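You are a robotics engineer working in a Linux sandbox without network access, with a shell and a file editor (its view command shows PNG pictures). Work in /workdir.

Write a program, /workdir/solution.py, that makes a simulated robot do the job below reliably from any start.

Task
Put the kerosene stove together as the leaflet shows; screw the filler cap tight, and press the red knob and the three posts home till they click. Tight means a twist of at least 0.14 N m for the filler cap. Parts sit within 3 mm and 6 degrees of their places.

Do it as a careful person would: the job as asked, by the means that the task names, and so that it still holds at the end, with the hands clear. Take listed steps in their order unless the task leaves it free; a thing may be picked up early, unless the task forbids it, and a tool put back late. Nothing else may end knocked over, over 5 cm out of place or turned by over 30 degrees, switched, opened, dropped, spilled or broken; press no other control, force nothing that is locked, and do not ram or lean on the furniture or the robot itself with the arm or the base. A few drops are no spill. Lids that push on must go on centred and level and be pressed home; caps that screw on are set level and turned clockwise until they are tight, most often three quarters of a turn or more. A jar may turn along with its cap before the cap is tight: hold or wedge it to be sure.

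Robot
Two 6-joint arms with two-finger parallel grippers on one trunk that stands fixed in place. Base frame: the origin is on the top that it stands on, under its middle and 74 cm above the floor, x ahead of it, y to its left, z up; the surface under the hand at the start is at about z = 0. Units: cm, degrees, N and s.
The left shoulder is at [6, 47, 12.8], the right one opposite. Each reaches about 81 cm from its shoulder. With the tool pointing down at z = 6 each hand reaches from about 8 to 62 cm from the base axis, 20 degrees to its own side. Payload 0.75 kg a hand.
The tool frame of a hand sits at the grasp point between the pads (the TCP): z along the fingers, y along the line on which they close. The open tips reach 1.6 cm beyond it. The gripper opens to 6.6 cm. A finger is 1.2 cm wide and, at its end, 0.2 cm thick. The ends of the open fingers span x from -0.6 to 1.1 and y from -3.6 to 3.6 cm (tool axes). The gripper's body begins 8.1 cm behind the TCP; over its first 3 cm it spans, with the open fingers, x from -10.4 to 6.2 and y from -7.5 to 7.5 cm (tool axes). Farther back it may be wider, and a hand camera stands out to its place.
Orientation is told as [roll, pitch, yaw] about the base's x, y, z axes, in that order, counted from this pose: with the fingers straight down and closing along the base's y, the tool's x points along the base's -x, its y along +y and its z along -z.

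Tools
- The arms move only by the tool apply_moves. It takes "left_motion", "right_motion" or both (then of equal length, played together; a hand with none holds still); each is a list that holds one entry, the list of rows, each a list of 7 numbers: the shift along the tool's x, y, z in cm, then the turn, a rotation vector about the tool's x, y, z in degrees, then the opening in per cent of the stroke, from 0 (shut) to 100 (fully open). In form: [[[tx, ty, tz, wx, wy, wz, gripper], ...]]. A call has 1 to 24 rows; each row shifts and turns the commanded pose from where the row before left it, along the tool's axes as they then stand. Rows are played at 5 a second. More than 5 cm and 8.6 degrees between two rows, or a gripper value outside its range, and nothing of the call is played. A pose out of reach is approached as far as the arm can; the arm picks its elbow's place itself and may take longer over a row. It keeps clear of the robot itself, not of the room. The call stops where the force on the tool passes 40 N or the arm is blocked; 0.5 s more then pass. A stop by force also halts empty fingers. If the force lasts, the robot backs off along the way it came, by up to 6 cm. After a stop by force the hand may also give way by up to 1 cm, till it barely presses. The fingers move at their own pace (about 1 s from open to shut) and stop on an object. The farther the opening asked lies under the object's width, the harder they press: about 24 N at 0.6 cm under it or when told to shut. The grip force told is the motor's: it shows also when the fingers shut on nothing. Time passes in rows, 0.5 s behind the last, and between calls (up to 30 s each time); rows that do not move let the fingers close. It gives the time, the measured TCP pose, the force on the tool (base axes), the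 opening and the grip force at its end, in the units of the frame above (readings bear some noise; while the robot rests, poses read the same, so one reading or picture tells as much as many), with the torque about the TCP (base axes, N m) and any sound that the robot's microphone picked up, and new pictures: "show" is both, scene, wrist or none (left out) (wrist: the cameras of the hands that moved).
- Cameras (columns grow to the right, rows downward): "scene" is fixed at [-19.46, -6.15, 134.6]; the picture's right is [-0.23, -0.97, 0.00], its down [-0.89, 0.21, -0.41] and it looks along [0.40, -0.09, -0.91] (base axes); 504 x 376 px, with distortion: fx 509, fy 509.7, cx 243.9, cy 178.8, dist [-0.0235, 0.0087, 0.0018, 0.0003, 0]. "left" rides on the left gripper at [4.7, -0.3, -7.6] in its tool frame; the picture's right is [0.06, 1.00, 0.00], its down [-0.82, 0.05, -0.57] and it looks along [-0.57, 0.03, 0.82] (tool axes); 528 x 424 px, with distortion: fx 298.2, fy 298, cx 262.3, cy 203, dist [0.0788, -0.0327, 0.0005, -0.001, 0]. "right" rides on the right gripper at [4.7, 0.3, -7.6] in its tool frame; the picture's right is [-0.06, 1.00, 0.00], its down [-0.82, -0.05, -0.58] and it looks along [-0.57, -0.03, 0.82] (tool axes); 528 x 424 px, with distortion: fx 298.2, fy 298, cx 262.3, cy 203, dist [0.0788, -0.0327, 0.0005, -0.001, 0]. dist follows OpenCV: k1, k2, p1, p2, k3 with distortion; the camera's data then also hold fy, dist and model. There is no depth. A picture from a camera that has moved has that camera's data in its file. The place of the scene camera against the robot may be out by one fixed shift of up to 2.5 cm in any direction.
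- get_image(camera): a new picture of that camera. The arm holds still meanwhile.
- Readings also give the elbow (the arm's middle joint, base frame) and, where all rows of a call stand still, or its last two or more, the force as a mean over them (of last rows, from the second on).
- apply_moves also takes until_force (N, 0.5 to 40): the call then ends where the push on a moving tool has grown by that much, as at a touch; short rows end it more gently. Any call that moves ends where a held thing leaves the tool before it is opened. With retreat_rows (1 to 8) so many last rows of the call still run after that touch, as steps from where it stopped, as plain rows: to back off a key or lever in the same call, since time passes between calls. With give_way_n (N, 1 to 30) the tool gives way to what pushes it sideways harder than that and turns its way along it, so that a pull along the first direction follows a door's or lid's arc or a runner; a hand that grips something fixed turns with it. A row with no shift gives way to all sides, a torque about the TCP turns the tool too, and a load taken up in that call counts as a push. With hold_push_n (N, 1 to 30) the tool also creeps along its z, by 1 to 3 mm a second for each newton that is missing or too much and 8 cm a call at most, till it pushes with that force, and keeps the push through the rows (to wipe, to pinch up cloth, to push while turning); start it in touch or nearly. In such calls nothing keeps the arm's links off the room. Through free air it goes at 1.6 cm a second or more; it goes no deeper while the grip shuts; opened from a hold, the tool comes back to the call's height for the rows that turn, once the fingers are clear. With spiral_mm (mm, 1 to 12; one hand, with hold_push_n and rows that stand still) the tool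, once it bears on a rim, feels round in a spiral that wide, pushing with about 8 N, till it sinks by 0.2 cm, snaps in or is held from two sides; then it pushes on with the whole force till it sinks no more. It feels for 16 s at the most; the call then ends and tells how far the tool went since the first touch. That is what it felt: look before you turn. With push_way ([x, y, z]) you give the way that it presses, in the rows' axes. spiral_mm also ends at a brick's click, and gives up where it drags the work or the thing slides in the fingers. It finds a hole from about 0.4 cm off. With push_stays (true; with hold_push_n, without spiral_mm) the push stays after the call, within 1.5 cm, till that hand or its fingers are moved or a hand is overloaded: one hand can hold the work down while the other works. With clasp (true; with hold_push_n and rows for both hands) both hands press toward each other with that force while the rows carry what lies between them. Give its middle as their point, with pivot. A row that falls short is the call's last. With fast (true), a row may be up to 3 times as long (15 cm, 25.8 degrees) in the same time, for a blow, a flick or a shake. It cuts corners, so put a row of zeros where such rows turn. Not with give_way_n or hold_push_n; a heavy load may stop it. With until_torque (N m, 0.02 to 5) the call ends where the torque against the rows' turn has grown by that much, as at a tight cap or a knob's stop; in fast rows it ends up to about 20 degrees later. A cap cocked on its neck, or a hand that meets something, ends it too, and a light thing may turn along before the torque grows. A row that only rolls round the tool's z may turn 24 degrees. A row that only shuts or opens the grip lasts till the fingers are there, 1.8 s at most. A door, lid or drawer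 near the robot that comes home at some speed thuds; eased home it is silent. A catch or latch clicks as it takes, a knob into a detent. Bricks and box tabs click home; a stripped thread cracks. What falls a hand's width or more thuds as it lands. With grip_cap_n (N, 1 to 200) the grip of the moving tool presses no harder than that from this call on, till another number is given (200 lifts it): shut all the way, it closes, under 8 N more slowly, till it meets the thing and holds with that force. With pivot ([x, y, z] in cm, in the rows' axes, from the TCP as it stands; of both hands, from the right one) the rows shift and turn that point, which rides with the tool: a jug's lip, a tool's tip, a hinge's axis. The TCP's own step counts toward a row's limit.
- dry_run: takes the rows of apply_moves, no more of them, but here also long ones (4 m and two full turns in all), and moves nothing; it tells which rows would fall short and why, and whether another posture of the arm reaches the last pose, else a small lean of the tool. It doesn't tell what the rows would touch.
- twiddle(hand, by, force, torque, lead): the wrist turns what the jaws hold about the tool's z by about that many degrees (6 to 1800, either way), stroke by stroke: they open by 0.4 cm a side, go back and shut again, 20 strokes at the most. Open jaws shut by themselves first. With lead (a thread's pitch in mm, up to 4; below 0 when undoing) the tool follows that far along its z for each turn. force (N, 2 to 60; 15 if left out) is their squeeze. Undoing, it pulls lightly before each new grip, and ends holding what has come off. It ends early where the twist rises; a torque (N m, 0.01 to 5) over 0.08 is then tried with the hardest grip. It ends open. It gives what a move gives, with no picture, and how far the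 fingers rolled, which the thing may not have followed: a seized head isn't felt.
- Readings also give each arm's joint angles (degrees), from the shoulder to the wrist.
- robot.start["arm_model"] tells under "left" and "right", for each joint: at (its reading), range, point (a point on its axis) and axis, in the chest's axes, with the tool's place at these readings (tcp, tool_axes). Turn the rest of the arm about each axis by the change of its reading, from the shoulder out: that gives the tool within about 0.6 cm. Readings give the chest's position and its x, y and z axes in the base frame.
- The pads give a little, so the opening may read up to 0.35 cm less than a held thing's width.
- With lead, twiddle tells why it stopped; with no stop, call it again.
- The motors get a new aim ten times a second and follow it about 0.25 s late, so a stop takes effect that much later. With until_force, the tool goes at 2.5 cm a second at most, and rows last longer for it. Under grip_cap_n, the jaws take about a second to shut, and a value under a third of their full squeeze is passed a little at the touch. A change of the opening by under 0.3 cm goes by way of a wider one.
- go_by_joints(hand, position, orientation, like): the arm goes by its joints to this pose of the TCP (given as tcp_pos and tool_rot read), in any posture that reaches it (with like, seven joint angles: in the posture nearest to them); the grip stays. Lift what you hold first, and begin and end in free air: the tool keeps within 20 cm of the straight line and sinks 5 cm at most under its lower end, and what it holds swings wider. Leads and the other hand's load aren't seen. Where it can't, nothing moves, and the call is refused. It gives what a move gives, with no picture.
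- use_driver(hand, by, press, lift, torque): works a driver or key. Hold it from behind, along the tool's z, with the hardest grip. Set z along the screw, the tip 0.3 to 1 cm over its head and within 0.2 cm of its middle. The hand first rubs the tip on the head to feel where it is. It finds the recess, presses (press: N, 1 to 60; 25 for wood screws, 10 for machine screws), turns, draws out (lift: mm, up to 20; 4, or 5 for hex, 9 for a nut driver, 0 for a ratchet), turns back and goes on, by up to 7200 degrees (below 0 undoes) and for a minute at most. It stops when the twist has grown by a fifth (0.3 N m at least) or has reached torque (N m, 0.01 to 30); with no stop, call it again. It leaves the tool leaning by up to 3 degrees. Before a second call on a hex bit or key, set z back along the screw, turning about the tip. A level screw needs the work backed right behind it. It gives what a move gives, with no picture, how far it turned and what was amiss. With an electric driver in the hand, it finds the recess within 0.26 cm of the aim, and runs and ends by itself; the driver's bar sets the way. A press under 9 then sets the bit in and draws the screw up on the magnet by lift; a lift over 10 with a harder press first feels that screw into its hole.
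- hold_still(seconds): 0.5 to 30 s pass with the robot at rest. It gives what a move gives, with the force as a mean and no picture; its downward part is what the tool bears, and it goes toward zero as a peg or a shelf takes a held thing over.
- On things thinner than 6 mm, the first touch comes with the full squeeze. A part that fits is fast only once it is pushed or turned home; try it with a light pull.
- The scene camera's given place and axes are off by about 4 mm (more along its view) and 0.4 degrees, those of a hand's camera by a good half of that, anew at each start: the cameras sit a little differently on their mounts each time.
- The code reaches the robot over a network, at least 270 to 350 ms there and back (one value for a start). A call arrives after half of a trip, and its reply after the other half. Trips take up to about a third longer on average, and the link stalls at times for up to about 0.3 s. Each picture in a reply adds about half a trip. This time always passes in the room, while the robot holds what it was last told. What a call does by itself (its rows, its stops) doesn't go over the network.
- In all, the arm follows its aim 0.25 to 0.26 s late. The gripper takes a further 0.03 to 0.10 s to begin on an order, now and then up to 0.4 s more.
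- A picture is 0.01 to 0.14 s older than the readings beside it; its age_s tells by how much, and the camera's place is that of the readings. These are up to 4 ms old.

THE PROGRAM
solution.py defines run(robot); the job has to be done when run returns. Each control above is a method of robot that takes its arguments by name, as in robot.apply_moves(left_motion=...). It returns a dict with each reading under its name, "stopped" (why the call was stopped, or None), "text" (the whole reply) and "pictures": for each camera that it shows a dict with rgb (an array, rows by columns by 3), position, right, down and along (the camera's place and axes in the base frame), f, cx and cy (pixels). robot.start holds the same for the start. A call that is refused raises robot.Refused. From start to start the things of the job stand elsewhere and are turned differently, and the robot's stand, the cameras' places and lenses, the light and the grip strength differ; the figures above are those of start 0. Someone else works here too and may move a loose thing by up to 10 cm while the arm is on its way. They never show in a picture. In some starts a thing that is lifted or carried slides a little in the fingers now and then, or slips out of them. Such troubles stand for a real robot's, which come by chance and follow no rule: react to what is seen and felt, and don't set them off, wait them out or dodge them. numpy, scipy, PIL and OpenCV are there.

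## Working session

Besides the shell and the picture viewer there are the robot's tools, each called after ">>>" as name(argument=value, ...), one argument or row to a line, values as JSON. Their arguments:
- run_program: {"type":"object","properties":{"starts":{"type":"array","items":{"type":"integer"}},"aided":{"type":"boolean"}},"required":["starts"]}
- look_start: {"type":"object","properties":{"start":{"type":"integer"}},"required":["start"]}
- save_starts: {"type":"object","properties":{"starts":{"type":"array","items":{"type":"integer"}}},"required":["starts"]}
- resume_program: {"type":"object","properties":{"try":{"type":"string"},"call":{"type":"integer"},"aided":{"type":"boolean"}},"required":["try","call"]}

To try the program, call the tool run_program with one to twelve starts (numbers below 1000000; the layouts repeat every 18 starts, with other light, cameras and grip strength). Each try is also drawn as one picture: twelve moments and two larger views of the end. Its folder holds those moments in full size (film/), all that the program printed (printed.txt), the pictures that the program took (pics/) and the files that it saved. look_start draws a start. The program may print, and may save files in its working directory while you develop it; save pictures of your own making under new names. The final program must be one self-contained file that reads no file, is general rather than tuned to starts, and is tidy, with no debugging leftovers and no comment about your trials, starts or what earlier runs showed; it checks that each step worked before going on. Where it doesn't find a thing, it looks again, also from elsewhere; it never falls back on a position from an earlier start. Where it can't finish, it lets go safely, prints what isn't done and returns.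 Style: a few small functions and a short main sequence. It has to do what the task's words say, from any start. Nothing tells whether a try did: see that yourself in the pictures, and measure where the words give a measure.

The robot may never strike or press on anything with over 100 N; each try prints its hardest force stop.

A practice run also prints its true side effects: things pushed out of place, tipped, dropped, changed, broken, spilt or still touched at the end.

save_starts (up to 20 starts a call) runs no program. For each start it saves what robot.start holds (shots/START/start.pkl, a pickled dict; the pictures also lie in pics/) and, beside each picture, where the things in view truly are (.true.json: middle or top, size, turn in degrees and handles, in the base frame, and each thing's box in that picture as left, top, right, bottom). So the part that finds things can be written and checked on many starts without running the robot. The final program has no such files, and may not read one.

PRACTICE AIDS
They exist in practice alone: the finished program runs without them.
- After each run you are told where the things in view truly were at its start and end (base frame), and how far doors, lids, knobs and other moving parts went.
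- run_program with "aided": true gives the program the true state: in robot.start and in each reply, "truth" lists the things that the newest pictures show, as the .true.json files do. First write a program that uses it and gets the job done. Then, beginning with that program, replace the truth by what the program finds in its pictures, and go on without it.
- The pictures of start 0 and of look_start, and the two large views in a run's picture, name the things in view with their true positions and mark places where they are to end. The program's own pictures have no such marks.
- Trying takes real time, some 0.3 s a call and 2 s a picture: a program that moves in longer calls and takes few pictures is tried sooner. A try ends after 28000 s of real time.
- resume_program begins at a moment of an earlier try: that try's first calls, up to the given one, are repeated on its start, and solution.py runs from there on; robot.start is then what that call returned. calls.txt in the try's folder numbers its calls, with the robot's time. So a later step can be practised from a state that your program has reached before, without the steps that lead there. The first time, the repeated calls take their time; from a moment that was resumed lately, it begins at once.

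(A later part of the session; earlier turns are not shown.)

```bash
cd /workdir; cat src/h_handle.py
```

```text
# ---------------------------------------------------------------- picking

def backed_off(tool, distance, frame=np.eye(4)):
    """A pose of the tool drawn back, halfway between along itself and up in a frame."""
    way = frame[:3, 2] - tool[:3, 2]
    return pose(*distance * way / norm(way)) @ tool


def sight_rack(job, view):
    """Measures the rack. Its pattern repeats, so places farther off are tried too."""
    near, far = (search([view], job.full_rack(), job.rack.pose, radius, (-4, 0, 4)) for radius in (2, 10))
    found = far if evidence(far) > 1.25 * evidence(near) and far.score > near.score else near
    note("rack", found.score, found.points, between(job.rack.pose, found.pose), "far", far.score)
    job.rack.lost = found.score < CLEAR
    if job.rack.lost:
        raise Trouble("the rack is not where it was")
    job.rack.pose = upright(found.pose, 0)
    return found.pose


def sight_in_rack(job, view, part):
    """Measures a tube or a post in its hole. It may lean there."""
    rack = sight_rack(job, view)
    guess = rack @ part.hole @ pose(rz=heading(part.pose) - heading(rack))
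    spread, others = (0.05, 0.05, 0.03, 1.5, 1.5, 0.1), [(job.full_rack(part), rack)]
    found = fit([view], part.shape, guess, spread, others)
    if found.score < CLEAR:
        leaning = [guess @ pose(0, 0, 0, *angles) for angles in grid(10, 2)]
        starts = likeliest([view], part.shape, leaning, np.zeros((1, 3)), others, 0.5)[:6]
        found = max([found, *(fit([view], part.shape, start, spread, others) for start in starts)], key=score_of)
    return found


def sight_loose(job, view, part):
    """Measures a part that stands or lies by itself. On the stove, it may also sit high or askew."""
    aloft = stands(part.pose) and part.pose[2, 3] > 1
    radius, spread = (0.7, (0.5, 0.5, 0.3, 2, 2, 3)) if aloft else (2.5, AT_REST)
    angles = (-8, -4, 0, 4, 8) if part.symmetry or lies(part.pose) else (0,)
    guess = search([view], part.shape, part.pose, radius, angles, job.things(part), spread).pose
    return refit([view], part.shape, guess, spread, job.things(part), pivot=part.shape.footing(guess))


def sight(job, arm, part):
    """Measures a part from close by."""
    view = arm.look()
    found = sight_loose(job, view, part) if part.hole is None else sight_in_rack(job, view, part)
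    note("found", found.score, found.points, between(part.pose, found.pose))
    note_view(f"pre {part.name} {found.score:.2f}", view, (part.shape, found.pose), *job.things(part)[:2])
    moved, part.lost = norm((found.pose - part.pose)[:3, 3]), found.score < CLEAR
    part.pose, part.hole = (part.pose, None) if part.lost else (found.pose, part.hole)
    if part.lost or moved > 2:
        raise Trouble(f"the {part.name} is not where it was")


def approach(job, arm, part, options):
    """Goes near a part for the first grip that leaves the robot room, passing over some after failures. Returns that grip, if any."""
    first = 2 * max(part.failures - 1, 0)
    for _, grip, start in options[first:] + options[:first]:
        with suppress(OutOfReach):
            goal = arm.solve(backed_off(start @ grip, 6, np.eye(4) if part.toppled() else start))
            inward = arm.points[0, :2] - start[:2, 3]
            note("grasp", part.name, "cost", _, "lean", 180 - tilt(grip), "heading", heading(start), start[:3, 3])
            if travel(job, arm, goal, beyond=arm.straight(pose(*inward / norm(inward), -0.3) @ start @ grip, 3, goal)):
                part.pose = start
                return grip
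    return None


def grasp(job, arm, part, options):
    """Takes a part and lifts it. Returns whether it was in reach."""
    grip = approach(job, arm, part, options)
    if grip is None:
        return False
    sight(job, arm, part)
    tool = part.pose @ grip
    near = backed_off(tool, 3, np.eye(4) if part.toppled() else part.pose)
    arm.line(near, opening=gape(part), until_force=14)
    arm.learn_sag(arm.solve(near, arm.q))
    arm.line(tool, pace=1, until_force=14)
    note("at grip", between(tool, arm.tool()))
    arm.grip(0)
    note("closed", arm.width, arm.reply[arm.side + "_grip_force"], "off", between(tool, arm.tool()))
    if not arm.holds(part):
        part.hole = part.hole if tilt(part.pose) < 5 else None
        arm.grip(gape(part))
        raise Trouble(f"the fingers missed the {part.name}")
    held = inv(arm.tool()) @ part.pose
    arm.load, arm.held = part, pose(y=-(held @ grip @ PAD)[1, 3]) @ held
    arm.line(raised(arm.tool(), 4), pace=1)
    return True


def measure_load(arm, view, others=()):
    """Finds from a picture how the part sits in the fingers, also after it has slid down or swung."""
    part, guess, pad = arm.load, arm.load_pose(), upright(arm.tool() @ PAD)
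    view = view.unmasked() if part.slim() else view
    shape, slide = (HELD_POST, 3) if part.name == "post" else (part.shape, 1.3)
    axis, loose = ((0, 0, 0.25), (0.1, 0.05, 1, 1, 2, 3)) if part.offset else ((0, 1, 0), (0.3, 0.05, 1, 1, 15, 1.5))
    swung = [pad @ pose(0, 0, 0, *np.multiply(axis, angle)) @ inv(pad) @ guess for angle in range(-16, 17, 2)]
    starts = likeliest([view], shape, swung, np.outer(np.arange(-1, slide, 0.1), (0, 0, -1)), others, 0.25)
    kept = fit([view], shape, guess, (0.15, 0.05, 0.2, 1, 3, 2), others, guess, inv(guess) @ pad, (6, 4, 3, 2, 1.5, 1, 1))
    slid = max((fit([view], shape, guess, loose, others, start, inv(guess) @ pad) for start in starts[:8]),
               key=lambda found: found.score - norm(between(pad, found.pose @ inv(guess) @ pad) / (15, 50, 30, 450, 400, 450)))
    found = slid if slid.score > kept.score + 0.06 else kept
    note("load", found.score, found.points, between(pad, found.pose @ inv(guess) @ pad), "kept", kept.score, "slid", slid.score)
    arm.held = inv(arm.tool()) @ found.pose


def release(arm):
    """Opens the fingers, and draws them up and back to where the camera sees the part."""
    part, tool = arm.load, arm.tool()
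    part.pose, arm.load = arm.load_pose(), None
    arm.grip(part.width + 0.7)
    arm.line(raised(arm.tool(), 3.2))
    arm.line(backed_off(tool, 7), opening=STROKE)


def set_down(job, arm, place):
    """Lowers the held part till something bears it, and lets go."""
    place = turns(job, arm, arm.load, place, inv(arm.held), gape(arm.load))[0][1]
    go(job, arm, arm.solve(raised(place, 4) @ inv(arm.held)))
    arm.load.hole = None
    measure_load(arm, arm.look())
    arm.line(raised(place, 0.8) @ inv(arm.held))
    for height in np.arange(0.3, -1.3, -0.3):
        arm.line(raised(place, height) @ inv(arm.held))
        note("set down", height, arm.load_pose()[2, 3], arm.reply[arm.side + "_force"])
        if arm.reply[arm.side + "_force"][2] > 5:
            break
    part = arm.load
    release(arm)
    part.pose = pose(*(part.pose - place)[:2, 3]) @ place


def free_spots(job, part, arm):
    """Places on the table with room for a part, those first that this arm and the right arm reach best."""
    spots, obstacles = TABLE[::4, ::4].reshape(-1, 3), job.obstacles(part)
    room = np.array([norm(obstacles[:, :2] - spot[:2], axis=1).min() for spot in spots]) - part.shape.size()[0]
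    reach = [norm(spots[:, :2] - hand.points[0, :2], axis=1) for hand in (job.right, arm)]
    cost = np.maximum(reach[0] - 45, 0) ** 2 + np.maximum(reach[1] - 50, 0) ** 2 + 15 * np.maximum(9 - room, 0) ** 2
    return [pose(*spots[i]) for i in np.argsort(cost) if room[i] > 3 and 15 < spots[i, 0] < 52 and -60 < spots[i, 1] < 20]


def put_down(job, arm):
    """Puts what the hand holds, if anything, on a free spot, the way up that it is."""
    for spot in free_spots(job, arm.load, arm)[:40:4] if arm.load else ():
        with suppress(Trouble):
            if arm.load:
                up = arm.load.shape.footing(arm.load_pose())
                set_down(job, arm, spot @ pose(rz=heading(arm.load_pose() @ up)) @ inv(up))


def park(job, arm):
    put_down(job, arm)
    go(job, arm, PARKED)


def move(job, arm, part, places, limit=np.inf):
    """Puts a part on that of some places to which an arm can best bring it, under a cost. Returns whether there was one."""
    plans = [([option for option in grip_options(job, arm, part, place) if option[0] < limit], place) for place in places]
    for options, place in sorted((plan for plan in plans if plan[0]), key=lambda plan: plan[0][0][0]):
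        note("place", place[:3, 3], options[0][0])
        if grasp(job, arm, part, options):
            set_down(job, arm, place)
            return True
    return False


def pass_over(job, part):
    """The left arm puts a part, the way up that it is, where the right arm can take it."""
    go(job, job.right, PARKED)
    if not job.left.calibrated:
        calibrate(job, job.left, job.rack)
    rests = [pose(rz=angle) @ inv(part.shape.footing(part.pose)) for angle in (range(0, 360, 60) if lies(part.pose) else [0])]
    move(job, job.left, part, [spot @ rest for spot in free_spots(job, part, job.left)[:12:3] for rest in rests])
    go(job, job.left, PARKED)


def stand_up(job, part):
    """Stands up a part that has fallen over, by quarter turns. A short one goes on the tank, which leaves the gripper room."""
    arm, spots = job.right, free_spots(job, part, job.right)[:24:3]
    on_tank = [job.tank.pose @ place for place in around(8.1, (270, 210, 0, 90), 5)]
    places = on_tank if part.shape.size()[1] < 6 else spots
    if not lies(part.pose):
        move(job, arm, part, [place @ part.shape.on_side(angle) for place in on_tank for angle in range(0, 360, 45)], 20)
    if lies(part.pose) and not move(job, arm, part, places, 12):
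        grip, _ = next(righting_grips(part))
        beds = [spot @ part.shape.on_side(angle) for spot in spots for angle in range(0, 360, 45)]
        move(job, arm, part, sorted(beds, key=lambda bed: turns(job, arm, part, bed, grip, gape(part))[0][0])[:6])
        move(job, arm, part, places)
    if not stands(part.pose):
        raise Trouble(f"the {part.name} lies where the fingers cannot take it")


def uncover(job, part):
    """Takes off what lies over a loose part that has to be fitted anew."""
    for other in job.stack()[::-1] if part.bearer else ():
        if job.parts.index(other) > job.parts.index(part):
            other.placed = False
            move(job, job.right, other, free_spots(job, other, job.right)[:12:3])


def fetch(job, part):
    """Gets a part into the right hand."""
    uncover(job, part)
    seat = job.tank.pose @ part.seat
    if part.hole is not None:
        part.pose = job.rack.pose @ part.hole
    elif norm(part.pose[:2, 3] - job.right.points[0, :2]) > 58:
        if not any(cost < 7 for cost, _, _ in grip_options(job, job.right, part, seat)):
            pass_over(job, part)
    if part.toppled():
        stand_up(job, part)
    if not grasp(job, job.right, part, grip_options(job, job.right, part, seat)):
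        raise Trouble(f"the {part.name} is out of reach")
```

```bash
cd /workdir; cat src/i_fit.py
```

```text
# ---------------------------------------------------------------- fitting

TIGHT = 0.14    # N m
PITCH = 0.18    # of the cap's thread
ATTEMPTS, SEARCHES = 20, 3     # for each part
AIMS = [(-0.04, 0), (-0.09, -0.04), (-0.04, 0.05), (0.03, -0.04), (-0.16, -0.08), (0.05, 0.08)]    # one for each attempt


def find_stove(job, view, part, at):
    """The pose of the stove as a picture shows it beside a part that stands or hangs at a pose."""
    stove, others, spread = job.stove(part), [(part.shape, at)], (0.2, 0.2, 0.08, 0.15, 0.15, 0.7)
    found = fit([view], stove, job.tank.pose, spread, others)
    if found.points < 80:
        return job.tank.pose
    for angles in ((0,), (-6, -3, 3, 6)):
        moved = search([view], stove, job.tank.pose, 2, angles, others, spread)
        found = moved if evidence(moved) > 1.25 * evidence(found) and moved.score > found.score else found
        if found.score > 0.4:
            break
    note("stove", found.score, found.points, between(job.tank.pose, found.pose))
    note_view(f"{part.name} {found.score:.2f} {found.points}", view, (part.shape, at), (stove, found.pose))
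    job.tank.lost = found.score < CLEAR
    if job.tank.lost:
        raise Trouble("the stove is not where it was")
    job.tank.pose = upright(found.pose, 0)
    return found.pose


def trim(arm, seat):
    """Brings the held part over its seat by the wrist alone, whose joints have the least friction."""
    def miss(q):
        now = arm.tool(q) @ arm.held
        return np.r_[(seat - now)[:2, 3], 0.05 * between(now, seat)[5]]
    for _ in range(6):
        note("trim", miss(arm.q), "tilt", between(seat, arm.load_pose())[3:5], "z", (arm.load_pose() - seat)[2, 3])
        if norm(miss(arm.q)) < 0.06:
            break
        slopes = np.transpose([miss(arm.q) - miss(arm.q + step) for step in np.eye(6)[3:]])
        step = np.linalg.solve(slopes.T @ slopes + 1e-4 * np.eye(3), slopes.T @ miss(arm.q))
        arm.play([arm.q + np.r_[0, 0, 0, np.clip(0.8 * step, -2, 2)]])


def bring_over(job, arm):
    """Carries the held part over the stove, and turns its seat to suit. The plate would hide the tubes, so it stops short first."""
    part = arm.load
    for cost, seat in turns(job, arm, part, job.tank.pose @ part.seat, inv(arm.held), part.width + 0.7)[:6]:
        part.seat, above = inv(job.tank.pose) @ seat, pose(z=headroom(job, part))
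        with suppress(OutOfReach):
            if part.name == "plate" and travel(job, arm, arm.solve(raised(above @ seat, 4) @ inv(arm.held) @ pose(9))):
                find_stove(job, arm.look(), part, arm.load_pose())
            if cost < np.inf and travel(job, arm, arm.solve(above @ job.tank.pose @ part.seat @ inv(arm.held))):
                return
    raise Trouble(f"the {part.name} cannot be brought to its seat")


def hover(job, arm):
    """Brings the held part, level, to just above its seat. Returns the seat."""
    part = arm.load
    bring_over(job, arm)
    part.shift, part.hole = (part.bearer or part).shift, None
    for gap in (2.0, 0.45, 0.45, 0.45):
        view = arm.look()
        measure_load(arm, view, [(job.stove(), job.tank.pose)])
        seat = upright(find_stove(job, view, part, arm.load_pose()) @ part.rest())
        miss = between(raised(seat, part.depth + 0.45), arm.load_pose())
        if (abs(miss) < (0.35, 0.35, 0.35, 1.2, 1.2, 2)).all():
            break
        goal = raised(seat, part.depth + gap) @ inv(arm.held)
        arm.line(goal)
        arm.learn_sag(arm.solve(goal, arm.q))
    return seat


def lower(arm, seat, height, push=0.0):
    """Takes the held part straight down to a height over its seat. Returns the height at which it is held up, if it is."""
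    arm.line(pose(*(raised(seat, height) - arm.load_pose())[:3, 3]) @ arm.tool(), pace=0.4, push=push)
    note("lower", height, push, "rel", between(seat, arm.load_pose()), "F", arm.reply["right_force"], "w", arm.width)
    reached = (arm.load_pose() - seat)[2, 3]
    return reached if arm.reply[arm.side + "_force"][2] > 4.5 or reached > height + 0.35 else -np.inf


def press_home(arm, seat):
    lower(arm, seat, 0, push=4)
    for force in range(8, 21, 3):
        if "snap" not in arm.heard:
            arm.press(force)
    if "snap" not in arm.heard:
        raise Trouble(f"the {arm.load.name} has not clicked")


def lay_loosely(arm, aim, axis):
    """Centres a part on the tank's axis without bearing down on it, which would shift those below."""
    trim(arm, aim)
    if lower(arm, aim, 0.15) > 0.33:
        raise Trouble(f"the {arm.load.name} has not gone home")
    trim(arm, axis)


def put_on(job, arm):
    """Seats the held part and lets go of it. Each new attempt aims a little differently."""
    part = arm.load
    seat = hover(job, arm)
    aim, arm.heard = seat @ pose(*AIMS[part.failures % len(AIMS)]), ""
    trim(arm, aim)
    if part.depth > 0.8 and lower(arm, aim, part.depth - 0.55) > part.depth - 0.35:
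        raise Trouble(f"the {part.name} has caught on a rim")
    if part.clicks:
        press_home(arm, seat)
    elif part.bearer:
        lay_loosely(arm, aim, seat @ inv(part.rest()) @ part.seat)
    else:
        if part.depth > 0.8:
            lower(arm, seat, 0.3)
            trim(arm, seat)
        if lower(arm, seat, -0.1, push=1) > 0.33:
            raise Trouble(f"the {part.name} has not gone home")
    part.placed = True
    release(arm)


def measure_shift(job, view, part, stove):
    """Measures how far a loose part lies from the tank's axis. Returns the pose of the tank itself."""
    loose = [other for other in job.parts if other.placed and other.bearer]
    covers = [(other.shape, stove @ other.rest()) for other in loose]
    tank = fit([view], job.stove(*loose), stove, (0.3, 0.3, 0.2, 0.5, 0.5, 2), covers).pose
    found = fit([view], part.shape, stove @ part.rest(), (0.15, 0.15, 0.05, 0.2, 0.2, 0.5), [(job.stove(part), tank)])
    note("   burner", part.name, found.score, found.points, between(tank @ pose(z=part.seat[2, 3]), found.pose)[:5])
    job.tank.pose, part.shift = upright(tank, 0), (inv(tank) @ found.pose)[:2, 3]
    note("   tank", tank[:3, 3], heading(tank), tilt(tank))
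    return tank


def is_seated(job, view, part):
    """Measures a part that should stand in its seat."""
    stove = find_stove(job, view, part, job.tank.pose @ part.seat)
    if part.bearer:
        stove = measure_shift(job, view, part, stove)
    seat = stove @ part.seat
    found = fit([view], part.shape, seat, (0.15, 0.15, 0.3, 2, 2, 2), [(job.stove(part), stove)], reaches=(8, 6, 4, 3, 2, 1, 1))
    miss = between(seat, found.pose)
    note("check", found.score, found.points, miss)
    note_view(f"check {found.score:.2f}", view, (part.shape, found.pose), (job.stove(part), stove))
    part.pose, part.lost = found.pose, found.score < CLEAR
    return not part.lost and norm(miss[:2]) < 0.25 and miss[2] < 0.35 and norm(miss[3:5]) < 3


def check(job, arm, part):
    """Looks whether a part stands in its seat, from other sides too if it doesn't seem to."""
    point, distance = (pose(z=9), 26) if part.bearer else (raised(part.seat, part.level), 18)
    for azimuth in (0, -45, 45):
        view = None
        if azimuth or part.bearer:
            with suppress(Trouble):
                view = go_and_look(job, arm, (job.tank.pose @ point)[:3, 3], distance, azimuth, 10)
        if is_seated(job, view or arm.look(), part):
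            note_truth(arm, part)
            return
    note_truth(arm, part)
    part.placed = False
    raise Trouble(f"the {part.name} does not sit in its place")


def cap_grip(arm, cap, wrist, height=0.0):
    """The joint angles at which the fingers are round the cap, with the wrist turned about so far."""
    middle = apply(cap.pose, (0, 0, cap.level + height))
    x, y = middle[:2] - arm.points[0, :2]
    return arm.solve(pose(*middle, rz=np.degrees(np.arctan2(y, x)) - wrist) @ DOWN @ inv(PAD))


def sweep(arm, cap, start, end, height=0.0, push=0.0):
    """Turns the fingers about the cap's axis. Returns the torque against a clockwise turn at the end."""
    wrists = np.linspace(start, end, abs(end - start) // 8 + 2)[1:]
    arm.play([cap_grip(arm, cap, wrist, height) for wrist in wrists], rest=2, push=push)
    note("twist", end, arm.reply["right_moment"][2], arm.reply["right_force"], arm.width, (arm.tool() - arm.tool(cap_grip(arm, cap, end, height)))[:3, 3])
    return arm.reply[arm.side + "_moment"][2]


def centre_on(arm, cap):
    """Measures the cap between the open fingers, and brings them to its middle."""
    found = search([arm.look()], cap.shape, cap.pose, 0.6, spread=(0.3, 0.3, 0.15, 0.3, 0.3, 1))
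    note("centre", found.score, found.points, (found.pose - cap.pose)[:3, 3], found.pose[2, 3])
    if found.score < CLEAR:
        raise Trouble("the cap is not between the fingers")
    cap.pose, cap.seat[2, 3] = upright(found.pose), found.pose[2, 3]
    for _ in range(3):
        miss = between(arm.tool(cap_grip(arm, cap, -140)), arm.tool())
        note("miss", miss)
        if norm(miss[:2]) > 0.12:
            arm.play([cap_grip(arm, cap, -140)])


def stroke(arm, cap, friction):
    """Grips the cap and turns it, step by step. Returns whether the twist has risen, and stayed high as the fingers went on."""
    centre_on(arm, cap)
    arm.grip(0)
    high = [False] * 3
    for wrist in range(-125, 165, 15):
        high.append(sweep(arm, cap, wrist - 15, wrist, push=3) > friction + TIGHT)
        fast = high[-4] and any(high[-3:])
        if fast:
            break
        if not any(high):
            cap.turned, cap.pose = cap.turned + 15, raised(cap.pose, -PITCH * 15 / 360)
    if fast and cap.turned < 200:
        sweep(arm, cap, wrist, -165)
        arm.grip(cap.width + 1.4)
        cap.turned, cap.placed = 0, False
        raise Trouble("the cap has jammed")
    arm.grip(cap.width + 1.4)
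    if not fast:
        sweep(arm, cap, wrist, -140, 0.1)
    return fast


def screw_tight(job, arm, cap):
    go(job, arm, cap_grip(arm, cap, -165, 3))
    friction = np.mean([sweep(arm, cap, wrist, wrist + 8, 3) for wrist in (-164, -156, -148)])
    arm.line(arm.tool(cap_grip(arm, cap, -140)), pace=0.8, opening=cap.width + 1.4)
    tight = any(stroke(arm, cap, friction) for _ in range(8))
    arm.line(raised(arm.tool(), 6), opening=STROKE)
    if not tight:
        raise Trouble("the cap has not come tight")
    cap.seat[2, 3] = 5.3
    check(job, arm, cap)


# ---------------------------------------------------------------- the job

def draw_back(arm):
    """Lifts a hand out of whatever it was doing. It keeps its load, and lets go of anything else."""
    with suppress(Trouble):
        if not arm.load:
            arm.grip(arm.width + 0.7)
    with suppress(Trouble):
        if arm.tool()[2, 3] < 22:
            arm.line(raised(arm.tool(), 4), pace=1)
        if not arm.load:
            arm.grip(STROKE)


def locate(job, part):
    """Looks over the table if the stove or the part has to be looked for."""
    needed = [thing for thing in job.shapes() if thing in (job.tank, part if part.hole is None else job.rack)]
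    if part in needed and part.lost and part.pose is not None:
        seek(job, part)
    elif any(thing.lost for thing in needed):
        survey(job)
    for thing in needed:
        if thing.pose is None:
            raise Trouble(f"the {thing.name} was not found")


def recover(job, part):
    """Gets the hands clear after a step has not worked. Now and then it puts the part down, for a new grip."""
    draw_back(job.right)
    if job.left.load or abs(job.left.q - PARKED).max() > 5:
        draw_back(job.left)
        park(job, job.left)
    if job.right.load is not part or part.failures % len(AIMS) == 0 or not stands(job.right.load_pose()):
        put_down(job, job.right)


def assemble(job, part):
    """Fits one part and checks it. It tries again where a step has not worked."""
    arm = job.right
    while True:
        try:
            locate(job, part)
            if not part.placed:
                if not arm.load:
                    fetch(job, part)
                put_on(job, arm)
            check(job, arm, part)
            if part.name == "cap":
                screw_tight(job, arm, part)
            return
        except Trouble as trouble:
            note("TROUBLE", trouble)
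            part.failures += 1
            if part.failures == ATTEMPTS or part.misses == SEARCHES:
                raise
            recover(job, part)


def run(robot):
    job = Job(robot)
    to_do = list(job.parts)
    try:
        park(job, job.left)
        while to_do:
            note_checkpoint(job, to_do[0].name)
            assemble(job, to_do[0])
            part = to_do.pop(0)
            if part.fell:
                part.fell, to_do = False, job.stack() + to_do
    except (Trouble, robot.Refused) as trouble:
        print(f"Stopped: {trouble}. Not fitted: {', '.join(part.name for part in to_do)}.")
    for arm in (job.left, job.right):
        with suppress(Trouble, robot.Refused):
            draw_back(arm)
            park(job, arm)
```

```bash
cd /workdir; cat src/a_geometry.py src/d_arm.py src/e_parts.py
```

```text
"""Puts the kerosene stove together as its leaflet shows.

Parts are found and measured by fitting their edges in the pictures. The arm first calibrates itself on the tank.
Lengths are in cm and angles in degrees; a pose is a 4 x 4 matrix in the base frame.
"""
from contextlib import suppress
from copy import copy
from dataclasses import dataclass, field
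from functools import cached_property, reduce
from itertools import accumulate, product

import cv2
import numpy as np
from numpy.linalg import inv, norm
from scipy.optimize import least_squares
from scipy.spatial.transform import Rotation


class Trouble(Exception):
    """A step did not work."""


class OutOfReach(Trouble):
    """The arm cannot take a pose."""


# ---------------------------------------------------------------- poses

DOWN = np.diag([-1.0, 1.0, -1.0, 1.0])


def pose(x=0.0, y=0.0, z=0.0, rx=0.0, ry=0.0, rz=0.0):
    """A shift and a rotation vector as a matrix."""
    T = np.eye(4)
    T[:3, :3], T[:3, 3] = cv2.Rodrigues(np.radians([rx, ry, rz], dtype=float))[0], (x, y, z)
    return T


def between(A, B):
    """The shift and the rotation vector that lead from A to B, in A's axes."""
    D = inv(A) @ B
    return np.r_[D[:3, 3], Rotation.from_matrix(D[:3, :3]).as_rotvec(degrees=True)]


def apply(T, points):
    return np.asarray(points) @ T[:3, :3].T + T[:3, 3]


def raised(T, height):
    return pose(z=height) @ T


def heading(T):
    return np.degrees(np.arctan2(T[1, 0], T[0, 0]))


def tilt(T):
    return np.degrees(np.arccos(np.clip(T[2, 2], -1, 1)))


def stands(T):
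    return tilt(T) < 45


def lies(T):
    return 45 <= tilt(T) < 135


def upright(T, z=None):
    return pose(T[0, 3], T[1, 3], T[2, 3] if z is None else z, rz=heading(T))


def polar(radius, angle):
    return radius * np.cos(np.radians(angle)), radius * np.sin(np.radians(angle))


def within(points, low, high):
    return ((points > low) & (points < high))[..., :2].all(-1)


def grid(radius, pitch):
    line = np.arange(-round(radius / pitch), round(radius / pitch) + 1) * pitch
    return np.array([(x, y, 0) for x in line for y in line])


# ---------------------------------------------------------------- arms

JOINTS = [0, 1, 3, 4, 5, 6]
FRICTION = np.array([0.27, 0.45, 0.52, 0.18, 0.2, 0.25])   # how far each joint trails its command
YIELD = 0.115                                              # how far a joint gives to 1 N at a lever of 1 cm a degree
STROKE = 6.59
LEAN_BACK, STRETCH = -50, 22    # limits of the shoulder, since no camera sees behind the elbow, and of the elbow


class Arm:
    """One arm: its joints, where its tool and camera truly are, and moves that allow for sag and friction."""

    def __init__(self, robot, side):
        self.robot, self.side = robot, side
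        model, chest = robot.start["arm_model"][side], np.array(robot.start["chest position"])
        self.zero, self.limits, points, axes = (np.array(model[k], float)[JOINTS] for k in ("at", "range", "point", "axis"))
        self.limits[1:3, 0] = LEAN_BACK, STRETCH
        self.points, self.axes = points + chest, axes / norm(axes, axis=1, keepdims=True)
        self.twists = np.array([np.r_[np.c_[np.cross(np.eye(3), a), np.cross(p, a)], np.zeros((1, 4))]
                                for p, a in zip(self.points, self.axes)])
        self.home = pose(*(model["tcp"] + chest))
        self.home[:3, :3] = Rotation.from_matrix(np.transpose(model["tool_axes"])).as_matrix()
        self.errors = np.zeros(12)      # of the joints' zeros, then of the hand's mount
        self.base = np.eye(4)           # brings what this arm sees into line with the other
        self.sag = np.array([0, 0.7, 0.55, 0, 0.05, 0])
        self.opening, self.heard = STROKE, ""
        self.load, self.held = None, None   # the part in the fingers, and its pose in the tool frame
        self.read(robot.start)
        view = View(robot.start["pictures"][side])
        self.camera_mount, self.tool_mount = inv(self.reading) @ view.pose, np.eye(4)
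        self.find_fingers(view)
        self.command, self.adrift, self.calibrated = self.reading, True, False

    def links(self, q):
        angles = np.radians(q - self.zero)[:, None, None]
        turns = np.eye(4) + np.sin(angles) * self.twists + (1 - np.cos(angles)) * self.twists @ self.twists
        return list(accumulate(turns, np.matmul))

    def forward(self, q):
        return self.links(q)[-1] @ self.home

    def slopes(self, q):
        """How the tool shifts and turns with each joint."""
        links = self.links(q)
        axes = np.array([link[:3, :3] @ axis for link, axis in zip(links, self.axes)])
        levers = (links[-1] @ self.home)[:3, 3] - [apply(link, point) for link, point in zip(links, self.points)]
        return np.c_[np.radians(np.cross(axes, levers)), axes].T

    def inverse(self, T, q):
        for _ in range(25):
            now, slopes = self.forward(q), self.slopes(q)
            miss = np.r_[T[:3, 3] - now[:3, 3], now[:3, :3] @ between(now, T)[3:]]
            if abs(miss).max() < 1e-3:
                return q
            step = np.linalg.solve(slopes.T @ slopes + 1e-5 * np.eye(6), slopes.T @ miss)
            q = q + step * min(1, 40 / abs(step).max())
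        raise OutOfReach("a pose is out of reach")

    def hand(self, q, errors=None):
        errors = self.errors if errors is None else errors
        return self.base @ self.forward(q + errors[:6]) @ pose(*errors[6:])

    def tool(self, q=None):
        return self.hand(self.q if q is None else q) @ self.tool_mount

    def solve(self, tool, near=None):
        """The joint readings at which the fingers truly are at this pose."""
        T = inv(self.base) @ tool @ inv(pose(*self.errors[6:]) @ self.tool_mount)
        if near is None:
            x, y, _ = apply(T, (0, 0, -20)) - self.points[1]
            q = self.inverse(T, np.array([self.axes[0, 2] * np.degrees(np.arctan2(y, x)), 10, 80, 0, 80, 0]))
            q[5] = (q[5] + 180) % 360 - 180
        else:
            q = self.inverse(T, near + self.errors[:6])
        q = q - self.errors[:6]
        if (q < self.limits[:, 0] + 2).any() or (q > self.limits[:, 1] - 2).any():
            raise OutOfReach("a pose is beyond a joint's range")
        return q

    def read(self, reply):
        self.reply, self.width = reply, reply[self.side + "_width"]
        self.reading = pose(*reply[self.side + "_tcp_pos"]) @ DOWN
        self.reading[:3, :3] = Rotation.from_euler("xyz", reply[self.side + "_tool_rot"], degrees=True).as_matrix() @ DOWN[:3, :3]
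        self.q = np.array(reply[self.side + "_joint angles"], float)[JOINTS]
        with suppress(OutOfReach):
            self.q = self.inverse(self.reading, self.q)

    def find_fingers(self, view):
        """Measures where the fingers are against the camera."""
        guess = view.pose @ inv(self.camera_mount)
        self.tool_mount = inv(guess) @ refit([view], finger_edges(self.width), guess, [0.3] * 6, reaches=(6, 4, 3, 2, 1, 1)).pose

    def look(self):
        self.play([], show="wrist")
        view = View(self.reply["pictures"][self.side])
        view.q, view.pose = self.q, self.hand(self.q) @ self.camera_mount
        view.mask_fingers(self.tool(), self.width)
        return view

    def settle(self):
        """Sets the command anew, in free air, after the robot has changed it by itself."""
        self.command, self.adrift = self.forward(self.q - self.sag), False
        angles = Rotation.from_matrix((self.command @ DOWN)[:3, :3]).as_euler("xyz", degrees=True)
        self.read(self.robot.go_by_joints(hand=self.side, position=self.command[:3, 3].tolist(), orientation=angles.tolist()))

    def allows(self, path):
        """Whether the robot can follow a path without meeting itself."""
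        poses = [self.command] + [self.forward(q - self.sag) for q in path[::-(len(path) // 24 + 1)][::-1]]
        rows = [[*between(a, b).tolist(), 100] for a, b in zip(poses, poses[1:])]
        return "short" not in self.robot.dry_run(**{self.side + "_motion": [rows]})["text"]

    def send(self, rows, **options):
        """Plays rows at the present opening. Returns whether they ran to their end."""
        for first in range(0, len(rows), 24):
            batch = np.round(rows[first:first + 24], 5).tolist()
            motion = {self.side + "_motion": [[[*row, 100 * self.opening / STROKE] for row in batch]]}
            self.read(self.robot.apply_moves(**motion, **options))
            self.heard += str(self.reply.get("heard", ""))
            whole = not self.reply["stopped"] and "short by" not in self.reply["text"]
            self.command = reduce(np.matmul, [pose(*row) for row in batch], self.command) if whole else self.reading
            self.adrift |= not whole
            if self.load and not self.holds(self.load):
                part, self.load = self.load, None
                part.fall_from(self.load_pose())
                raise Trouble(f"the {part.name} has left the fingers")
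            if not whole:
                return False
        return True

    def play(self, path, opening=None, rest=1, push=0.0, **options):
        """Leads the joints through a list of angles, a row for each, bearing down with so many newtons."""
        self.opening = self.opening if opening is None else min(opening, STROKE)
        command, rows = self.command, []
        for before, q in zip([self.q, *path], path):
            lead = FRICTION * np.clip((q - before) * len(path) / 0.12, -1, 1) - push * YIELD * self.slopes(q)[2]
            aim = self.forward(q - self.sag + lead)
            for left in range(int(max(norm(between(command, aim).reshape(2, 3), axis=1) / (4.9, 8.5))), -1, -1):
                rows.append(between(command, aim) / (left + 1))
                command = command @ pose(*rows[-1])
        if not self.send(rows + [np.zeros(6)] * rest, **options):
            raise Trouble("the arm was stopped")
        note_play(self, rows, path)

    def straight(self, goal, pace=2.0, q=None):
        """The joint angles along the straight way to a pose, so many cm apart."""
        path = [self.q if q is None else q]
        start = self.tool(path[0])
        way = between(start, goal)
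        rows = int(max(norm(way[:3]) / pace, norm(way[3:]) / 6)) + 1
        for row in range(1, rows + 1):
            path.append(self.solve(start @ pose(*way * row / rows), path[-1]))
        return path[1:]

    def line(self, goal, pace=2.0, **options):
        self.play(self.straight(goal, pace), **options)

    def press(self, force):
        """Shifts the command till the motors bear straight down with so many newtons."""
        excess = np.subtract(self.reply[self.side + "_force"], (0, 0, force))
        aim = self.forward(self.inverse(self.command, self.q) + YIELD * excess @ self.slopes(self.q)[:3])
        self.send([between(self.command, aim), *np.zeros((2, 6))])
        note("press", force, self.reply[self.side + "_force"], self.tool()[:3, 3])

    def grip(self, opening):
        """Shuts the fingers as the arm stands, or takes the strain off the arm and opens them."""
        self.play([self.q] if opening else [], opening, rest=5)

    def holds(self, part):
        return max(part.width - 0.5, 0.07) < self.width < part.width + 0.5

    def load_pose(self):
        return self.tool() @ self.held

    def learn_sag(self, goal):
        self.sag = self.sag + 0.35 * np.clip(self.q - goal, -1.5, 1.5)


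# ---------------------------------------------------------------- parts

@dataclass(eq=False)
class Part:
    name: str
    shape: Shape
    seat: np.ndarray = None     # its place, in the tank's frame
    depth: float = 0.0          # from the first touch down to the seat
    width: float = 0.0          # between the fingers
    level: float = 0.0          # of the pads' middle, above the part's foot
    offset: float = 0.0         # of the grip from the part's axis
    phase: float = 0.0          # the turn from the part's y axis to the line on which the fingers close
    symmetry: int = 0           # the least turn that leaves it the same; 0 where it is round
    clicks: bool = False
    bearer: "Part" = None       # what it lies on, where it lies loosely
    hole: np.ndarray = None     # its place in the rack
    pose: np.ndarray = None     # where it was last seen or held
    lost: bool = True           # whether it has to be looked for
    placed: bool = False        # whether it stands on the stove
    shift: tuple = (0, 0)       # of a loose part from the tank's axis
    turned: float = 0.0         # how far it has been screwed on
    fell: bool = False          # whether it may have knocked others
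    failures: int = 0           # of any step
    misses: int = 0             # of the search for it

    def rest(self):
        """Where it stands on the stove, in the tank's frame."""
        return pose(*self.shift) @ self.seat

    def fall_from(self, T):
        """Notes where it has left the fingers. Just above its hole, it may well have dropped back in."""
        self.hole = self.hole if norm((T - self.pose)[:2, 3]) < 1.5 else None
        self.pose, self.lost, self.fell = T, True, True

    def slim(self):
        """Whether the fingers span the whole of it."""
        return self.shape.size()[0] < self.width / 2 + 0.1

    def toppled(self):
        """Whether it has to be stood up before the fingers can take it as they should."""
        return self.slim() and not stands(self.pose)


def all_parts(tank):
    """The parts in the leaflet's order."""
    plate = Part("plate", PLATE, pose(z=8.6), 1.5, 4.1, 1.5, phase=30, symmetry=60, bearer=tank)
    narrow = Part("narrow sleeve", sleeve(2.39, 2.12, 7.2), pose(z=8.88), 1.75, 4.8, 6.8, bearer=plate)
    return [Part("knob", KNOB, *around(7.9, [SPINDLE_ANGLE], 5.35), 1.05, 2.6, 1.25, clicks=True),
            Part("cap", CAP, *around(7.9, [NECK_ANGLE], 5.8), 0.45, 2.8, 1.25),
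            *(Part("tube", TUBE, seat, 1.8, 1.2, 3.7, hole=hole)
              for seat, hole in zip(around(3.4, WICK_ANGLES, 5.0), TUBE_HOLES)),
            plate,
            Part("shield", sleeve(6.06, 5.85, 6), pose(z=8.88), 0.45, 0.2, 5.3, offset=5.93, bearer=plate),
            Part("wide sleeve", sleeve(4.61, 4.31, 7.2), pose(z=8.88), 0.35, 0.3, 6.5, offset=4.46, bearer=plate),
            narrow,
            Part("spreader", SPREADER, pose(z=15.45), 0.65, 1.6, 2.05, bearer=narrow),
            *(Part("post", POST, seat, 1.2, 1.2, 11.1, clicks=True, hole=hole)
              for seat, hole in zip(around(8.1, (60, 300, 180), 5.0), POST_HOLES)),
            Part("ring", RING, pose(z=17.15), 1.15, 5.2, 1.5, offset=6.75, phase=-90, symmetry=120)]


class Job:
    """What is known of the table, and the arms that work on it."""

    def __init__(self, robot):
        self.right, self.left = Arm(robot, "right"), Arm(robot, "left")
        self.tank, self.rack = Part("tank", TANK, symmetry=360), Part("rack", RACK)
        self.parts = all_parts(self.tank)
        self.fence, self.far, self.side = np.zeros((0, 3)), 0, 0
        self.area = None    # two corners of the ground that the parts took up at first

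    def stove(self, *without):
        return sum((part.shape.at(part.rest()) for part in self.parts if part.placed and part not in without), TANK)

    def stack(self):
        """The parts that lie loosely on the stove, from the bottom up."""
        return [part for part in self.parts if part.placed and part.seat[2, 3] > 8]

    def waiting(self, without=None):
        """The parts that are neither on the stove nor in a hand."""
        return [part for part in self.parts if not part.placed and part not in (without, self.right.load, self.left.load)]

    def full_rack(self, without=None):
        return sum((part.shape.at(part.hole) for part in self.waiting(without) if part.hole is not None), RACK)

    def shapes(self, without=None):
        """The shape of each thing that stands on the table by itself."""
        loose = {part: part.shape for part in self.waiting(without) if part.hole is None}
        return {self.tank: self.stove(without), self.rack: self.full_rack(without), **loose}

    def things(self, without=None):
        """Shape and pose of all whose place is known."""
        return [(shape, thing.pose) for thing, shape in self.shapes(without).items() if not thing.lost]

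    def obstacles(self, without=None):
        body = copies(ARM_BASE, [pose(*arm.points[0, :2]) for arm in (self.right, self.left)]) + rod(5, 0, 40)
        seen = [apply(thing.pose, shape.surface()) for thing, shape in self.shapes(without).items() if thing.pose is not None]
        return np.vstack([self.fence, body.surface(), *seen])

    def fence_in(self):
        """Keeps the hands over the ground that the parts take up: walls and the leaflet stand beyond it."""
        points = np.vstack([apply(T, shape.surface()) for shape, T in self.things()])
        self.area = self.area or (points.min(0) - (9, 2, 0), points.max(0) + (3, 4, 0))
        self.far, self.side = max(self.far, points[:, 0].max() + 3), min(self.side, points[:, 1].min() - 2)
        self.fence = np.array([(self.far + 0.2 * z, y, z) for y in range(-75, 40, 4) for z in range(2, 28, 4)]
                              + [(x, self.side, z) for x in range(0, 65, 4) for z in range(2, 45, 4)])
```

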